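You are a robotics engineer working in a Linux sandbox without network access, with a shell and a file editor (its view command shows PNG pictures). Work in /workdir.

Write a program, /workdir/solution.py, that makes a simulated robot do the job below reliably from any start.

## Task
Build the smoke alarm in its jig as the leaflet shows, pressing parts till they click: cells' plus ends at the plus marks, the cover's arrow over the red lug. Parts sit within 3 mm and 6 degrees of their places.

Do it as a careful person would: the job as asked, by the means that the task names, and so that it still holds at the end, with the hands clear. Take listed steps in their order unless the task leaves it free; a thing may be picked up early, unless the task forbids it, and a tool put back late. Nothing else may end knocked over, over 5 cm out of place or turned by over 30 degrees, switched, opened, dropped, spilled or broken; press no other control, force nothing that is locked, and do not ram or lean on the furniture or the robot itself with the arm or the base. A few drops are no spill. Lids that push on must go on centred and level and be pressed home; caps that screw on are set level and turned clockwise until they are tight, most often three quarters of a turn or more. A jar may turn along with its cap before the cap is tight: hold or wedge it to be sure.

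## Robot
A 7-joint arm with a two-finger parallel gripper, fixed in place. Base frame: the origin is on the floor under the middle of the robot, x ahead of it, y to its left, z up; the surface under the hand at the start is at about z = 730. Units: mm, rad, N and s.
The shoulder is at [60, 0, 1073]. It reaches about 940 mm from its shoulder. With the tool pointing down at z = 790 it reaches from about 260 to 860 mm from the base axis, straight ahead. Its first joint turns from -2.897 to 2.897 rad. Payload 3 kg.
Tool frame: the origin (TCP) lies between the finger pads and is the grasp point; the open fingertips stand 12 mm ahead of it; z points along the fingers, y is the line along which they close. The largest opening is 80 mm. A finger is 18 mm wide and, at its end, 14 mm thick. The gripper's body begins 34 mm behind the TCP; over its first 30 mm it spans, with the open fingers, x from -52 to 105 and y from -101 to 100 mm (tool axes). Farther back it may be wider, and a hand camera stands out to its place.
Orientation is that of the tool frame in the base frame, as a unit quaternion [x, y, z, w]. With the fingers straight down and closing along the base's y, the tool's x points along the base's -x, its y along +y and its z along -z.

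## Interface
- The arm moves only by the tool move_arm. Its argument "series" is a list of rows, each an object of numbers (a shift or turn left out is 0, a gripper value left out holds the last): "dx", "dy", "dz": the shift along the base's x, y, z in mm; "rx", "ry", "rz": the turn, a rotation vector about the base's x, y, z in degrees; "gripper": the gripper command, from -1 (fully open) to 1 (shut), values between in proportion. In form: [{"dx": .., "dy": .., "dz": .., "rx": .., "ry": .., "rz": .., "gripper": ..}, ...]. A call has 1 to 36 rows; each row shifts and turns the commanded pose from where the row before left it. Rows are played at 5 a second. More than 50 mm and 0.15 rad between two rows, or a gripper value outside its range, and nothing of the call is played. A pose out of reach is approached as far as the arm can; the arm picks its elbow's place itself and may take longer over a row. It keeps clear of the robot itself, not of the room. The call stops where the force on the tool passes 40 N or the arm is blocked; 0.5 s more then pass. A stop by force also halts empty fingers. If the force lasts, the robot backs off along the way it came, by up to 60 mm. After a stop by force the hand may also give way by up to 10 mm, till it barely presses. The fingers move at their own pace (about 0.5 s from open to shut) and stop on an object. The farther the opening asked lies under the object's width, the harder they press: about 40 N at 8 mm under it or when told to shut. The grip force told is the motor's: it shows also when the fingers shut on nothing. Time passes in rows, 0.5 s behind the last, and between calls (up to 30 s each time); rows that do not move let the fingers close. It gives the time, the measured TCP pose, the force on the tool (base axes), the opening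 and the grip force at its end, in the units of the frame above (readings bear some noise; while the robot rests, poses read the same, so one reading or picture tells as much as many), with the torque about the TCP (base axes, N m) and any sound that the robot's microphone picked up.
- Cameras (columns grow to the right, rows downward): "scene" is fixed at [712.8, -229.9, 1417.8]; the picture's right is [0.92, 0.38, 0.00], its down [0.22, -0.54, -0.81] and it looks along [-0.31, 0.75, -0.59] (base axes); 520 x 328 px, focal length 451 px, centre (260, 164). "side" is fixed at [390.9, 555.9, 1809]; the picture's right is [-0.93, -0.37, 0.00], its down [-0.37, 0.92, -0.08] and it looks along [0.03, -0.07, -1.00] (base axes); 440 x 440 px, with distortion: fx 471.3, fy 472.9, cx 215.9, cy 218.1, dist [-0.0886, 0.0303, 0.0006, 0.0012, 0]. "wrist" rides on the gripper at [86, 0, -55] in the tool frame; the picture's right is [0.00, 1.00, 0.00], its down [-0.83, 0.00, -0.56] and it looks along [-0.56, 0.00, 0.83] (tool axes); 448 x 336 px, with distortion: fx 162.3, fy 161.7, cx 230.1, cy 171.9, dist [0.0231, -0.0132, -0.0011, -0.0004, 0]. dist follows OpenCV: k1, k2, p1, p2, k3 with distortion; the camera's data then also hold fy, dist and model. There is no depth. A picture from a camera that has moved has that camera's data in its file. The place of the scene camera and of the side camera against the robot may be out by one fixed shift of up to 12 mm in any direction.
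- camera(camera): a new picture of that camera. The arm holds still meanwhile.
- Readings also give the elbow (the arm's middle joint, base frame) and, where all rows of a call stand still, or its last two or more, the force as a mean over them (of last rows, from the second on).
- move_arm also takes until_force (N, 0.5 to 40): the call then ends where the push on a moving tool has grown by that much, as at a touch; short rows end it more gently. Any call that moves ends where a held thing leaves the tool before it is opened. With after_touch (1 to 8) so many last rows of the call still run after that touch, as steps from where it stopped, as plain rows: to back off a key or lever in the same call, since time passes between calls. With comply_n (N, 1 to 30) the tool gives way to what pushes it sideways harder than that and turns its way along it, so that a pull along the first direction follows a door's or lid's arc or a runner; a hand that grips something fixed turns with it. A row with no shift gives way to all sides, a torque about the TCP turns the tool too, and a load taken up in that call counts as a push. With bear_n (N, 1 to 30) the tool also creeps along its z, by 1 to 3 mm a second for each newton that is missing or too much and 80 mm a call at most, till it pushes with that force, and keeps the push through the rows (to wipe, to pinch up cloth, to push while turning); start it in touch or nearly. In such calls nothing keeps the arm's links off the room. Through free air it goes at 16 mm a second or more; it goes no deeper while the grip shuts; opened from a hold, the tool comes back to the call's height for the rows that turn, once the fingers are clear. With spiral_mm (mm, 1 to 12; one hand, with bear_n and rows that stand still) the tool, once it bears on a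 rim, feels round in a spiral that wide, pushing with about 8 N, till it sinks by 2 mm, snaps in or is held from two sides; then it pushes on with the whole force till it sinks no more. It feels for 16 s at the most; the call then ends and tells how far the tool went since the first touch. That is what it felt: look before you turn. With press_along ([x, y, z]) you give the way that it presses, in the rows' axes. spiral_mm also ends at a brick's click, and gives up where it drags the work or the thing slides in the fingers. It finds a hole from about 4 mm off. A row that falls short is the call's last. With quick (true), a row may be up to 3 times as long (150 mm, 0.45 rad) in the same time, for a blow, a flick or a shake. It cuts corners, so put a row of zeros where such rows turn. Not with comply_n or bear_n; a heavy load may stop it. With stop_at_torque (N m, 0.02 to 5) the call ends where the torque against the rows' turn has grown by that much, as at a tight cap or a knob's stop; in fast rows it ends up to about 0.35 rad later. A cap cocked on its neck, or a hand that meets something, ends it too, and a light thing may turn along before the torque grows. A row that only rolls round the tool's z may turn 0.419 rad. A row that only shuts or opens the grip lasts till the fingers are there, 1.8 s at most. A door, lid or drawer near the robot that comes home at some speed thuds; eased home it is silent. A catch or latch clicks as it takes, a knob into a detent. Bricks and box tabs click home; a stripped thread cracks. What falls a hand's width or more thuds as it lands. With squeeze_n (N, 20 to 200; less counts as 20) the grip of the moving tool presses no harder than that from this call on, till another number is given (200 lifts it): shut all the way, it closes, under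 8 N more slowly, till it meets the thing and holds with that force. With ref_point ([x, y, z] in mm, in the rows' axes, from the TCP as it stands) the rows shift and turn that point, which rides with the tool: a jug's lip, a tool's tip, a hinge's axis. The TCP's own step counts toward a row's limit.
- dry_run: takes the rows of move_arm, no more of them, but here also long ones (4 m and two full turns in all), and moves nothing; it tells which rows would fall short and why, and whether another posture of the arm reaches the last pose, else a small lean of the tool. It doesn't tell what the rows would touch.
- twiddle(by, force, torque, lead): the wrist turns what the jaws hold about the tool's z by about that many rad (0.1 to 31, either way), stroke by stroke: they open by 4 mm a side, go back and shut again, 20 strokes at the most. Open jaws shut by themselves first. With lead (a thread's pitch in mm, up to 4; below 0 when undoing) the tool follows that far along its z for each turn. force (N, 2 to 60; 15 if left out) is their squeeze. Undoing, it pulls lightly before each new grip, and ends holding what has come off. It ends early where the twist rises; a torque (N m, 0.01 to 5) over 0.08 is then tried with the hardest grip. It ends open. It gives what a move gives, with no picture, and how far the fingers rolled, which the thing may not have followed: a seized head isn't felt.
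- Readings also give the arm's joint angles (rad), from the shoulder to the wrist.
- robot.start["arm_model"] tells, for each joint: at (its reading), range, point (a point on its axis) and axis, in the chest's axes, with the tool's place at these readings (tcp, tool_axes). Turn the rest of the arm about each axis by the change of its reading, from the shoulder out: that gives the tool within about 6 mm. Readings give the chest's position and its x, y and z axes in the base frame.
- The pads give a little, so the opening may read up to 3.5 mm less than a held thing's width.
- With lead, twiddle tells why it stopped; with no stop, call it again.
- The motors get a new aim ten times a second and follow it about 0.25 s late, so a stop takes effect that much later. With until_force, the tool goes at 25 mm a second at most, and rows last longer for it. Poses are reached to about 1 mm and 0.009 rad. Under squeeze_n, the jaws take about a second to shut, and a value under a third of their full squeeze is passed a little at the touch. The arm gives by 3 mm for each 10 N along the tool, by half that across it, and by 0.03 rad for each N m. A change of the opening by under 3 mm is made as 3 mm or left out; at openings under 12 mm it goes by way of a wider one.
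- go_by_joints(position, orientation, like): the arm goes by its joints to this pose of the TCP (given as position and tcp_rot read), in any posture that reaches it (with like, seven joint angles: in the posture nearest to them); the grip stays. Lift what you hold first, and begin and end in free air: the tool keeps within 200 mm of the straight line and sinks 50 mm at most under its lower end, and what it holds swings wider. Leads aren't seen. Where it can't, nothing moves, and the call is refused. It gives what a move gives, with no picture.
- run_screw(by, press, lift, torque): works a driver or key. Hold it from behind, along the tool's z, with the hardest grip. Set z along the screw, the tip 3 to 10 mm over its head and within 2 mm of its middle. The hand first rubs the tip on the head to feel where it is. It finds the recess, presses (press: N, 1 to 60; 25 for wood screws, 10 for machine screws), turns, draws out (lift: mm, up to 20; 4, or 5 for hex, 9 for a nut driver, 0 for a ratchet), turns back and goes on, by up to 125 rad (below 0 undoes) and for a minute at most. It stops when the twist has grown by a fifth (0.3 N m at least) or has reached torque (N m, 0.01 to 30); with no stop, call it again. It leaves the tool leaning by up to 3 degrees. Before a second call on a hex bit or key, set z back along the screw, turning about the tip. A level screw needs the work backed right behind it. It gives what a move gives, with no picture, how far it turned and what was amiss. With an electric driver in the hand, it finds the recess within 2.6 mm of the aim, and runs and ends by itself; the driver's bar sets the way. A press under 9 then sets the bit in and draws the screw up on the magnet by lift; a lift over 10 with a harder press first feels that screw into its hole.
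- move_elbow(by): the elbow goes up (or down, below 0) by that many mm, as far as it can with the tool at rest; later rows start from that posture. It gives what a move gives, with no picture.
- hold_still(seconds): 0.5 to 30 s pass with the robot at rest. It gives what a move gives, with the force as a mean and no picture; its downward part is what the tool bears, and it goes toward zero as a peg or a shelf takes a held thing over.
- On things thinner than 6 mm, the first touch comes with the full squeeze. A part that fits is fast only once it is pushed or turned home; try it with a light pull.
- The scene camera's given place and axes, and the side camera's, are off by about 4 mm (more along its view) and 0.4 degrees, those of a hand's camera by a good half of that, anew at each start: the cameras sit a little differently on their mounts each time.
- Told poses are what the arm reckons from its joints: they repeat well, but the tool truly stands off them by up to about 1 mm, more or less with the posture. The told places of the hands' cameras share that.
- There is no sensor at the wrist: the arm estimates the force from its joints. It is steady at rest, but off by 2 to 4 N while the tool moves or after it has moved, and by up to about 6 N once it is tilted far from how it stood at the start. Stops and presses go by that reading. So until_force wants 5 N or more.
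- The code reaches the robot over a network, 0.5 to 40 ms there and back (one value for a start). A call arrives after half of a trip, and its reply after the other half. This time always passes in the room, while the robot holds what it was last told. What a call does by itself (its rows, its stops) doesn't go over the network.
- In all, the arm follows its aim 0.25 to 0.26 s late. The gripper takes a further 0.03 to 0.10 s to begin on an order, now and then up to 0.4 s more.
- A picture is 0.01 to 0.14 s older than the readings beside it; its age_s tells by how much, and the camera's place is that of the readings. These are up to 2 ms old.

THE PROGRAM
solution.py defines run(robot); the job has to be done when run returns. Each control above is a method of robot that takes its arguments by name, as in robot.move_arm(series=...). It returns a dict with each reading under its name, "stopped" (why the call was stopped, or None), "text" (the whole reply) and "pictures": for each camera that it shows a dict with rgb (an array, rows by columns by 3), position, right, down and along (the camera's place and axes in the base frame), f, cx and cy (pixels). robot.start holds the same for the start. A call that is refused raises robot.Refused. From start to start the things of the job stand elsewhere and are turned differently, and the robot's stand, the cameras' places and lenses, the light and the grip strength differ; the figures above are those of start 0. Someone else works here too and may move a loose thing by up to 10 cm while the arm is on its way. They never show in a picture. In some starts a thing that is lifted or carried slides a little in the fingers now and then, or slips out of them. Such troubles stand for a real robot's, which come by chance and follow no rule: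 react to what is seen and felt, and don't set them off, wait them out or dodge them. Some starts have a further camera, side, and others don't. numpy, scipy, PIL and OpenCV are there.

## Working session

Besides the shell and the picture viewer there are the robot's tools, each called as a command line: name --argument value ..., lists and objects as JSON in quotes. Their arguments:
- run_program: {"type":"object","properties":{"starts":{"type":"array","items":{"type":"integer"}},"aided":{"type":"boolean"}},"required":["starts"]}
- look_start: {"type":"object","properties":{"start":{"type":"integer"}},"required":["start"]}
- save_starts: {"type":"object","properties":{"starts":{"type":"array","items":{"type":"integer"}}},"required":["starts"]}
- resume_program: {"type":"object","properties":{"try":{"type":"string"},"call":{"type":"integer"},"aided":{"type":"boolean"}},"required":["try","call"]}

Start 0 reads:
time: 0.0
position: [355.2, 432.3, 1059.1]
tcp_rot: [0.001, 1.0, -0.001, -0.001]
ft_force: [0.0, 0.0, 0.0]
ft_torque: [0.0, 0.0, 0.0]
width: 80.0
finger_force: 0.1
joint angles: [0.969, -0.058, 0.003, 2.168, 0.0, 1.033, 0.972]
elbow: [96.0, 53.1, 1393.0]
chest position: [0.1, -0.0, 1073.0]
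chest axes: [[1.0, 0.0, 0.0], [0.0, 1.0, 0.0], [0.0, 0.0, 1.0]]
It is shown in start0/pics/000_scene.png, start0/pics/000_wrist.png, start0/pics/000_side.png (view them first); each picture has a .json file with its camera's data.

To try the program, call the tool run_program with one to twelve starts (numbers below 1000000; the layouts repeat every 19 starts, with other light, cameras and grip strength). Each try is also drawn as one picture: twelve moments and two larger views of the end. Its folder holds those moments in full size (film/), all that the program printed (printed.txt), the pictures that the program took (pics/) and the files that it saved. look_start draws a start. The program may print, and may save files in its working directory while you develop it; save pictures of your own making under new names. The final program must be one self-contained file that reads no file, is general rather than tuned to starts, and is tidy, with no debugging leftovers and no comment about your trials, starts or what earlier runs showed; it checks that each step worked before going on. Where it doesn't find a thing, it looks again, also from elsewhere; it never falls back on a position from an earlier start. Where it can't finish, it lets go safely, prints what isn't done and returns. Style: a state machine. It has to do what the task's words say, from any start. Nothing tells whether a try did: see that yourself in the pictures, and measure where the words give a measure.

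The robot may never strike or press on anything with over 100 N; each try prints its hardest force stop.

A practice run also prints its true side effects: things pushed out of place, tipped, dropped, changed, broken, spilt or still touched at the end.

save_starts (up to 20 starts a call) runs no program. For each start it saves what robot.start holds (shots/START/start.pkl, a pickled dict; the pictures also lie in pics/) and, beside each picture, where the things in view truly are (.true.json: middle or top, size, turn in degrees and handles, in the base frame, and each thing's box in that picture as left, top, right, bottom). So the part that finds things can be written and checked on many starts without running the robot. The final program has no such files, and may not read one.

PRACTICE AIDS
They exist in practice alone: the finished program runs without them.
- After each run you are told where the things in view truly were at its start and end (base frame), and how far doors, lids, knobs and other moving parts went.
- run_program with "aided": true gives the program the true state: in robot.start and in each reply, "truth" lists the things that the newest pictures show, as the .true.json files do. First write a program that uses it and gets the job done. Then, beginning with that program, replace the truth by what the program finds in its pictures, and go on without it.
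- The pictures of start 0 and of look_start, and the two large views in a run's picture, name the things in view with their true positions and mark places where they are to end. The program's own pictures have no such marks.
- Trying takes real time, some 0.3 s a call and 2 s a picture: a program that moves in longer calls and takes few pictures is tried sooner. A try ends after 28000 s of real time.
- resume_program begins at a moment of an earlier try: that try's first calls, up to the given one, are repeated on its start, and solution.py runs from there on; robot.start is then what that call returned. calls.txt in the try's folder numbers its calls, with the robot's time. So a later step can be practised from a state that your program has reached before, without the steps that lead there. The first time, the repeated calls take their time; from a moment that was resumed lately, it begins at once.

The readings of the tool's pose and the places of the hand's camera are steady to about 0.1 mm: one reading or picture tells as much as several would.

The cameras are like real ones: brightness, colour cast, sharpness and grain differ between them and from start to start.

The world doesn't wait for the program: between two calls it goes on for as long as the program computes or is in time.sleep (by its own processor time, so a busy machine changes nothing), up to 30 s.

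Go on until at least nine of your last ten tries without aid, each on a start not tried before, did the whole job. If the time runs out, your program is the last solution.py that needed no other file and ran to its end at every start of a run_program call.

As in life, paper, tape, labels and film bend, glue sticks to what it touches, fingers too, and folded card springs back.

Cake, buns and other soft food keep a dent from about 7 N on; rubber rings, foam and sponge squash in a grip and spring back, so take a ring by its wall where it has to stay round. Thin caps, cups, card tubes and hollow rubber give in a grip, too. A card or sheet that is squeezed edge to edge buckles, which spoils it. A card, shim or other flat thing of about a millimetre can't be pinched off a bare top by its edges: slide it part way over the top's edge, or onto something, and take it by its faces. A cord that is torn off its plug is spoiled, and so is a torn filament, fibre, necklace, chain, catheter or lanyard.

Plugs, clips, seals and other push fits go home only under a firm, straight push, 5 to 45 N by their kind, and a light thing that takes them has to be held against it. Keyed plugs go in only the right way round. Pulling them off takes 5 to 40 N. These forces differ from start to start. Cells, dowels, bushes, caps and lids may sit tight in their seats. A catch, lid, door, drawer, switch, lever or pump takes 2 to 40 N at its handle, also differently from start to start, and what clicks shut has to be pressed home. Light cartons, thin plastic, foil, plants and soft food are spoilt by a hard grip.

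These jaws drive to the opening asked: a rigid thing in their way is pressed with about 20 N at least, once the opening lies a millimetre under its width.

```bash
cd /workdir; ls -laR . | head -50; for f in start0/pics/*.json; do echo $f; cat $f; echo; done; nproc; python3 -V
```

```text
.:
total 16
drwxr-xr-x  4 agent agent 4096 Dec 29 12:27 .
drwxr-xr-x 22 root  root  4096 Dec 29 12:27 ..
drwxr-xr-x  2 agent agent 4096 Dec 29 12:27 pics
drwxr-xr-x  3 agent agent 4096 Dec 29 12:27 start0

./pics:
total 8
drwxr-xr-x 2 agent agent 4096 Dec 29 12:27 .
drwxr-xr-x 4 agent agent 4096 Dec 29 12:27 ..

./start0:
total 12
drwxr-xr-x 3 agent agent 4096 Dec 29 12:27 .
drwxr-xr-x 4 agent agent 4096 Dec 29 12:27 ..
drwxr-xr-x 2 agent agent 4096 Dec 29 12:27 pics

./start0/pics:
total 860
drwxr-xr-x 2 agent agent   4096 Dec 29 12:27 .
drwxr-xr-x 3 agent agent   4096 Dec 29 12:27 ..
-rw-r--r-- 1 agent agent    196 Jan  1  1970 000_scene.json
-rw-r--r-- 1 agent agent 289958 Jan  1  1970 000_scene.png
-rw-r--r-- 1 agent agent    275 Jan  1  1970 000_side.json
-rw-r--r-- 1 agent agent 305929 Jan  1  1970 000_side.png
-rw-r--r-- 1 agent agent    275 Jan  1  1970 000_wrist.json
-rw-r--r-- 1 agent agent 260458 Jan  1  1970 000_wrist.png
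start0/pics/000_scene.json
{"position": [712.8, -229.9, 1417.8], "right": [0.9246, 0.3811, 0.0], "down": [0.2246, -0.5449, -0.8079], "along": [-0.3078, 0.7469, -0.5893], "f": 450.6, "cx": 260.0, "cy": 164.0, "age_s": 0.077}
start0/pics/000_side.json
{"position": [390.9, 555.9, 1809.0], "right": [-0.9276, -0.3736, 0.0], "down": [-0.3725, 0.9248, -0.0767], "along": [0.0287, -0.0712, -0.9971], "f": 471.3, "cx": 215.9, "cy": 218.1, "fy": 472.9, "dist": [-0.0886, 0.0303, 0.0006, 0.0012, 0], "model": "radial", "age_s": 0.093}
start0/pics/000_wrist.json
{"position": [268.8, 432.5, 1113.3], "right": [0.0023, 1.0, -0.0025], "down": [0.8273, -0.0005, 0.5617], "along": [0.5617, -0.0034, -0.8273], "f": 162.3, "cx": 230.1, "cy": 171.9, "fy": 161.7, "dist": [0.0231, -0.0132, -0.0011, -0.0004, 0], "model": "radial", "age_s": 0.094}
2
Python 3.13.15
```

View /workdir/start0/pics/000_scene.png

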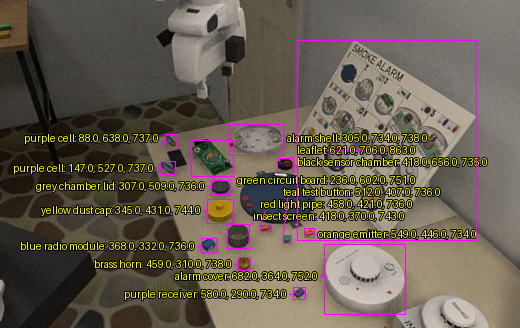

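View /workdir/start0/pics/000_wrist.png

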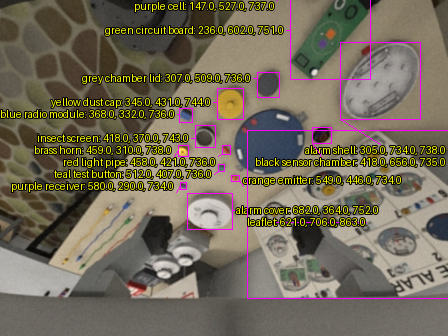

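View /workdir/start0/pics/000_side.png

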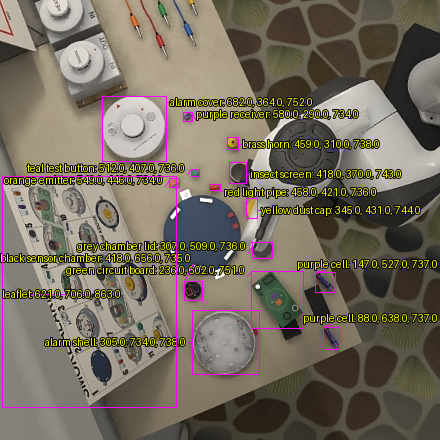

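save_starts --starts '[0,1,2,3,4,5,6,7,8,9,10,11,12,13,14,15,16,17,18]'

```text
shots/0: start.pkl, pics/000_scene.true.json, pics/000_wrist.true.json, pics/000_side.true.json
shots/1: start.pkl, pics/000_scene.true.json, pics/000_wrist.true.json, pics/000_side.true.json
shots/2: start.pkl, pics/000_scene.true.json, pics/000_wrist.true.json, pics/000_side.true.json
shots/3: start.pkl, pics/000_scene.true.json, pics/000_wrist.true.json, pics/000_side.true.json
shots/4: start.pkl, pics/000_scene.true.json, pics/000_wrist.true.json, pics/000_side.true.json
shots/5: start.pkl, pics/000_scene.true.json, pics/000_wrist.true.json, pics/000_side.true.json
shots/6: start.pkl, pics/000_scene.true.json, pics/000_wrist.true.json, pics/000_side.true.json
shots/7: start.pkl, pics/000_scene.true.json, pics/000_wrist.true.json, pics/000_side.true.json
shots/8: start.pkl, pics/000_scene.true.json, pics/000_wrist.true.json, pics/000_side.true.json
shots/9: start.pkl, pics/000_scene.true.json, pics/000_wrist.true.json, pics/000_side.true.json
shots/10: start.pkl, pics/000_scene.true.json, pics/000_wrist.true.json, pics/000_side.true.json
shots/11: start.pkl, pics/000_scene.true.json, pics/000_wrist.true.json, pics/000_side.true.json
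shots/12: start.pkl, pics/000_scene.true.json, pics/000_wrist.true.json, pics/000_side.true.json
shots/13: start.pkl, pics/000_scene.true.json, pics/000_wrist.true.json, pics/000_side.true.json
shots/14: start.pkl, pics/000_scene.true.json, pics/000_wrist.true.json, pics/000_side.true.json
shots/15: start.pkl, pics/000_scene.true.json, pics/000_wrist.true.json, pics/000_side.true.json
shots/16: start.pkl, pics/000_scene.true.json, pics/000_wrist.true.json, pics/000_side.true.json
shots/17: start.pkl, pics/000_scene.true.json, pics/000_wrist.true.json, pics/000_side.true.json
shots/18: start.pkl, pics/000_scene.true.json, pics/000_wrist.true.json, pics/000_side.true.json
```

look_start --start 1

```text
time: 0.0
position: [165.0, 468.5, 1025.6]
tcp_rot: [0.0, 1.0, 0.0, 0.0]
ft_force: [0.0, 0.0, 0.0]
ft_torque: [0.0, 0.0, 0.0]
width: 80.0
finger_force: 0.0
joint angles: [1.346, -0.145, 0.005, 2.361, 0.002, 0.925, 1.349]
elbow: [67.9, 34.9, 1398.0]
chest position: [0.1, 0.0, 1072.9]
chest axes: [[1.0, 0.0, 0.0], [0.0, 1.0, 0.0], [0.0, 0.0, 1.0]]
pictures: runs/002_start1/pics/000_scene.png, runs/002_start1/pics/000_wrist.png, runs/002_start1/pics/000_side.png
```

```bash
cd /workdir; ls -R shots/0; cat shots/0/pics/000_side.true.json; echo; python3 -c "
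import pickle
d=pickle.load(open('shots/0/start.pkl','rb'))
for k,v in d.items():
    if k=='pictures':
        for c,p in v.items(): print(c,{a:(b.shape if a=='rgb' else b) for a,b in p.items()})
    else: print(k,repr(v))
"; pip list 2>/dev/null; free -g
```

```text
shots/0:
pics
start.pkl

shots/0/pics:
000_scene.json
000_scene.png
000_scene.true.json
000_side.json
000_side.png
000_side.true.json
000_wrist.json
000_wrist.png
000_wrist.true.json
{"time_s": 0.0, "things": [{"name": "alarm shell", "centre": [305.0, 734.0, 738.0], "size": [140.0, 150.0, 16.0], "yaw": -50.0, "tilt": 0, "foot_top_z": [730.0, 746.0], "box": [192, 310, 259, 374]}, {"name": "green circuit board", "centre": [236.0, 602.0, 751.0], "size": [116.0, 58.0, 19.0], "yaw": -32.0, "tilt": 11, "foot_top_z": [730.0, 772.0], "box": [251, 271, 303, 328]}, {"name": "insect screen", "centre": [418.0, 370.0, 743.0], "size": [44.0, 44.0, 27.0], "yaw": -153.0, "tilt": 0, "foot_top_z": [730.0, 757.0], "box": [229, 162, 246, 183]}, {"name": "black sensor chamber", "centre": [418.0, 656.0, 735.0], "size": [40.0, 40.0, 10.0], "yaw": -132.0, "tilt": 0, "foot_top_z": [730.0, 740.0], "box": [184, 281, 202, 300]}, {"name": "orange emitter", "centre": [549.0, 446.0, 734.0], "size": [8.0, 12.0, 19.0], "yaw": -132.0, "tilt": 90, "foot_top_z": [730.0, 738.0], "box": [169, 178, 179, 187]}, {"name": "purple receiver", "centre": [580.0, 290.0, 734.0], "size": [8.0, 12.0, 19.0], "yaw": 63.0, "tilt": 90, "foot_top_z": [730.0, 738.0], "box": [183, 112, 192, 121]}, {"name": "brass horn", "centre": [459.0, 310.0, 738.0], "size": [25.0, 25.0, 16.0], "yaw": 171.0, "tilt": 0, "foot_top_z": [730.0, 746.0], "box": [227, 137, 238, 149]}, {"name": "blue radio module", "centre": [368.0, 332.0, 736.0], "size": [13.0, 23.0, 20.0], "yaw": 152.0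, "tilt": 90, "foot_top_z": [730.0, 743.0]}, {"name": "red light pipe", "centre": [458.0, 421.0, 736.0], "size": [12.0, 12.0, 22.0], "yaw": -145.0, "tilt": 90, "foot_top_z": [730.0, 742.0], "box": [209, 184, 220, 190]}, {"name": "grey chamber lid", "centre": [307.0, 509.0, 736.0], "size": [44.0, 44.0, 12.0], "yaw": 129.0, "tilt": 0, "foot_top_z": [730.0, 742.0], "box": [252, 242, 272, 258]}, {"name": "purple cell", "centre": [88.0, 638.0, 737.0], "size": [50.0, 14.0, 14.0], "yaw": 143.0, "tilt": 0, "foot_top_z": [730.0, 744.0], "box": [323, 327, 339, 349]}, {"name": "purple cell", "centre": [147.0, 527.0, 737.0], "size": [50.0, 14.0, 14.0], "yaw": 156.0, "tilt": 0, "foot_top_z": [730.0, 744.0], "box": [315, 272, 335, 292]}, {"name": "alarm cover", "centre": [682.0, 364.0, 752.0], "size": [147.0, 147.0, 44.0], "yaw": 59.0, "tilt": 0, "foot_top_z": [730.0, 773.0], "box": [102, 96, 166, 161]}, {"name": "teal test button", "centre": [512.0, 407.0, 736.0], "size": [17.0, 17.0, 13.0], "yaw": 26.0, "tilt": 0, "foot_top_z": [730.0, 743.0], "box": [191, 169, 199, 176]}, {"name": "yellow dust cap", "centre": [345.0, 431.0, 744.0], "size": [59.0, 59.0, 28.0], "yaw": -58.0, "tilt": 0, "foot_top_z": [730.0, 758.0], "box": [246, 198, 257, 218]}, {"name": "leaflet", "centre": [621.0, 706.0, 863.0], "size": [420.0, 193.0, 265.0], "yaw": -45.0, "tilt": 0, "foot_top_z": [730.0, 995.0], "box": [2, 176, 176, 407]}]}
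stopped None
text 'time: 0.0\nposition: [355.2, 432.3, 1059.1]\ntcp_rot: [0.001, 1.0, -0.001, -0.001]\nft_force: [0.0, 0.0, 0.0]\nft_torque: [0.0, 0.0, 0.0]\nwidth: 80.0\nfinger_force: 0.1\njoint angles: [0.969, -0.058, 0.003, 2.168, 0.0, 1.033, 0.972]\nelbow: [96.0, 53.1, 1393.0]\nchest position: [0.1, -0.0, 1073.0]\nchest axes: [[1.0, 0.0, 0.0], [0.0, 1.0, 0.0], [0.0, 0.0, 1.0]]'
time 0.0
position [355.2, 432.3, 1059.1]
tcp_rot [0.001, 1.0, -0.001, -0.001]
ft_force [0.0, 0.0, 0.0]
ft_torque [0.0, 0.0, 0.0]
width 80.0
finger_force 0.1
joint angles [0.969, -0.058, 0.003, 2.168, 0.0, 1.033, 0.972]
elbow [96.0, 53.1, 1393.0]
chest position [0.1, -0.0, 1073.0]
chest axes [[1.0, 0.0, 0.0], [0.0, 1.0, 0.0], [0.0, 0.0, 1.0]]
scene {'position': array([ 712.8, -229.9, 1417.8]), 'right': array([0.9246, 0.3811, 0.    ]), 'down': array([ 0.2246, -0.5449, -0.8079]), 'along': array([-0.3078,  0.7469, -0.5893]), 'f': 450.6, 'cx': 260.0, 'cy': 164.0, 'age_s': 0.077, 'rgb': (328, 520, 3)}
wrist {'position': array([ 268.8,  432.5, 1113.3]), 'right': array([ 0.0023,  1.    , -0.0025]), 'down': array([ 8.273e-01, -5.000e-04,  5.617e-01]), 'along': array([ 0.5617, -0.0034, -0.8273]), 'f': 162.3, 'cx': 230.1, 'cy': 171.9, 'fy': 161.7, 'dist': array([ 0.0231, -0.0132, -0.0011, -0.0004,  0.    ]), 'model': 'radial', 'age_s': 0.094, 'rgb': (336, 448, 3)}
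side {'position': array([ 390.9,  555.9, 1809. ]), 'right': array([-0.9276, -0.3736,  0.    ]), 'down': array([-0.3725,  0.9248, -0.0767]), 'along': array([ 0.0287, -0.0712, -0.9971]), 'f': 471.3, 'cx': 215.9, 'cy': 218.1, 'fy': 472.9, 'dist': array([-0.0886,  0.0303,  0.0006,  0.0012,  0.    ]), 'model': 'radial', 'age_s': 0.093, 'rgb': (440, 440, 3)}
arm_model {'at': [0.96848, -0.05725, 0.00349, 2.1684, 0.00052, 1.03289, 0.97285], 'range': [[-2.86234, 2.86234], [-1.72788, 1.72788], [-2.86234, 2.86234], [0.10472, 3.03687], [-2.86234, 2.86234], [-0.57596, 3.12414], [-3.64774, 2.07694]], 'point': [[60.0, 0.0, 0.0], [60.0, 0.0, 0.0], [49.7, -14.9, 315.5], [96.2, 53.1, 320.2], [305.8, 360.1, 193.4], [305.8, 360.1, 193.4], [355.2, 432.6, 86.2]], 'axis': [[0.0, 0.0, 1.0], [-0.824, 0.5666, 0.0], [-0.0325, -0.0472, 0.9984], [-0.8259, 0.5638, -0.0002], [0.4836, 0.7082, -0.5144], [-0.8258, 0.564, 0.0002], [-0.0016, -0.0019, -1.0]], 'slides': [False, False, False, False, False, False, False], 'tcp': [355.1, 432.4, -13.8], 'tool_axes': [[-1.0, 0.0012, 0.0016], [0.0012, 1.0, -0.0019], [-0.0016, -0.0019, -1.0]]}
               total        used        free      shared  buff/cache   available
Mem:               3           0           3           0           0           3
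Swap:              0           0           0
```

View /workdir/runs/002_start1/pics/000_scene.png

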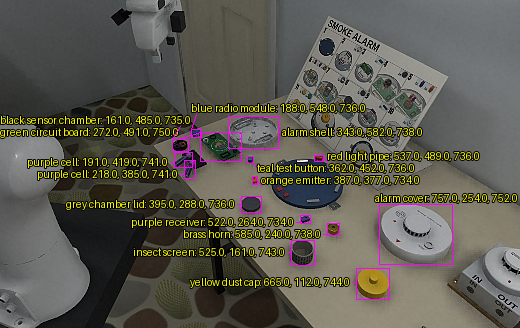

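```bash
cd /workdir; mkdir -p tmp; python3 -c "
import cv2,numpy as np
for n,c in ((0,'scene'),(0,'side'),(1,'scene')):
    im=cv2.imread(f'shots/{n}/pics/000_{c}.png')
    cv2.imwrite(f'tmp/{n}_{c}.png',cv2.resize(im,None,fx=3,fy=3,interpolation=cv2.INTER_CUBIC))
ims=[cv2.imread(f'shots/{n}/pics/000_scene.png') for n in range(19)]
print([i.shape for i in ims])
ims=[cv2.resize(i,(520,328)) for i in ims]+[np.zeros((328,520,3),np.uint8)]
cv2.imwrite('tmp/all.png',np.vstack([np.hstack(ims[i*4:i*4+4]) for i in range(5)]))
"
```

```text
[(328, 520, 3), (328, 520, 3), (328, 520, 3), (328, 520, 3), (328, 520, 3), (328, 520, 3), (328, 520, 3), (328, 520, 3), (328, 520, 3), (328, 520, 3), (328, 520, 3), (328, 520, 3), (328, 520, 3), (328, 520, 3), (328, 520, 3), (328, 520, 3), (328, 520, 3), (328, 520, 3), (328, 520, 3)]
```

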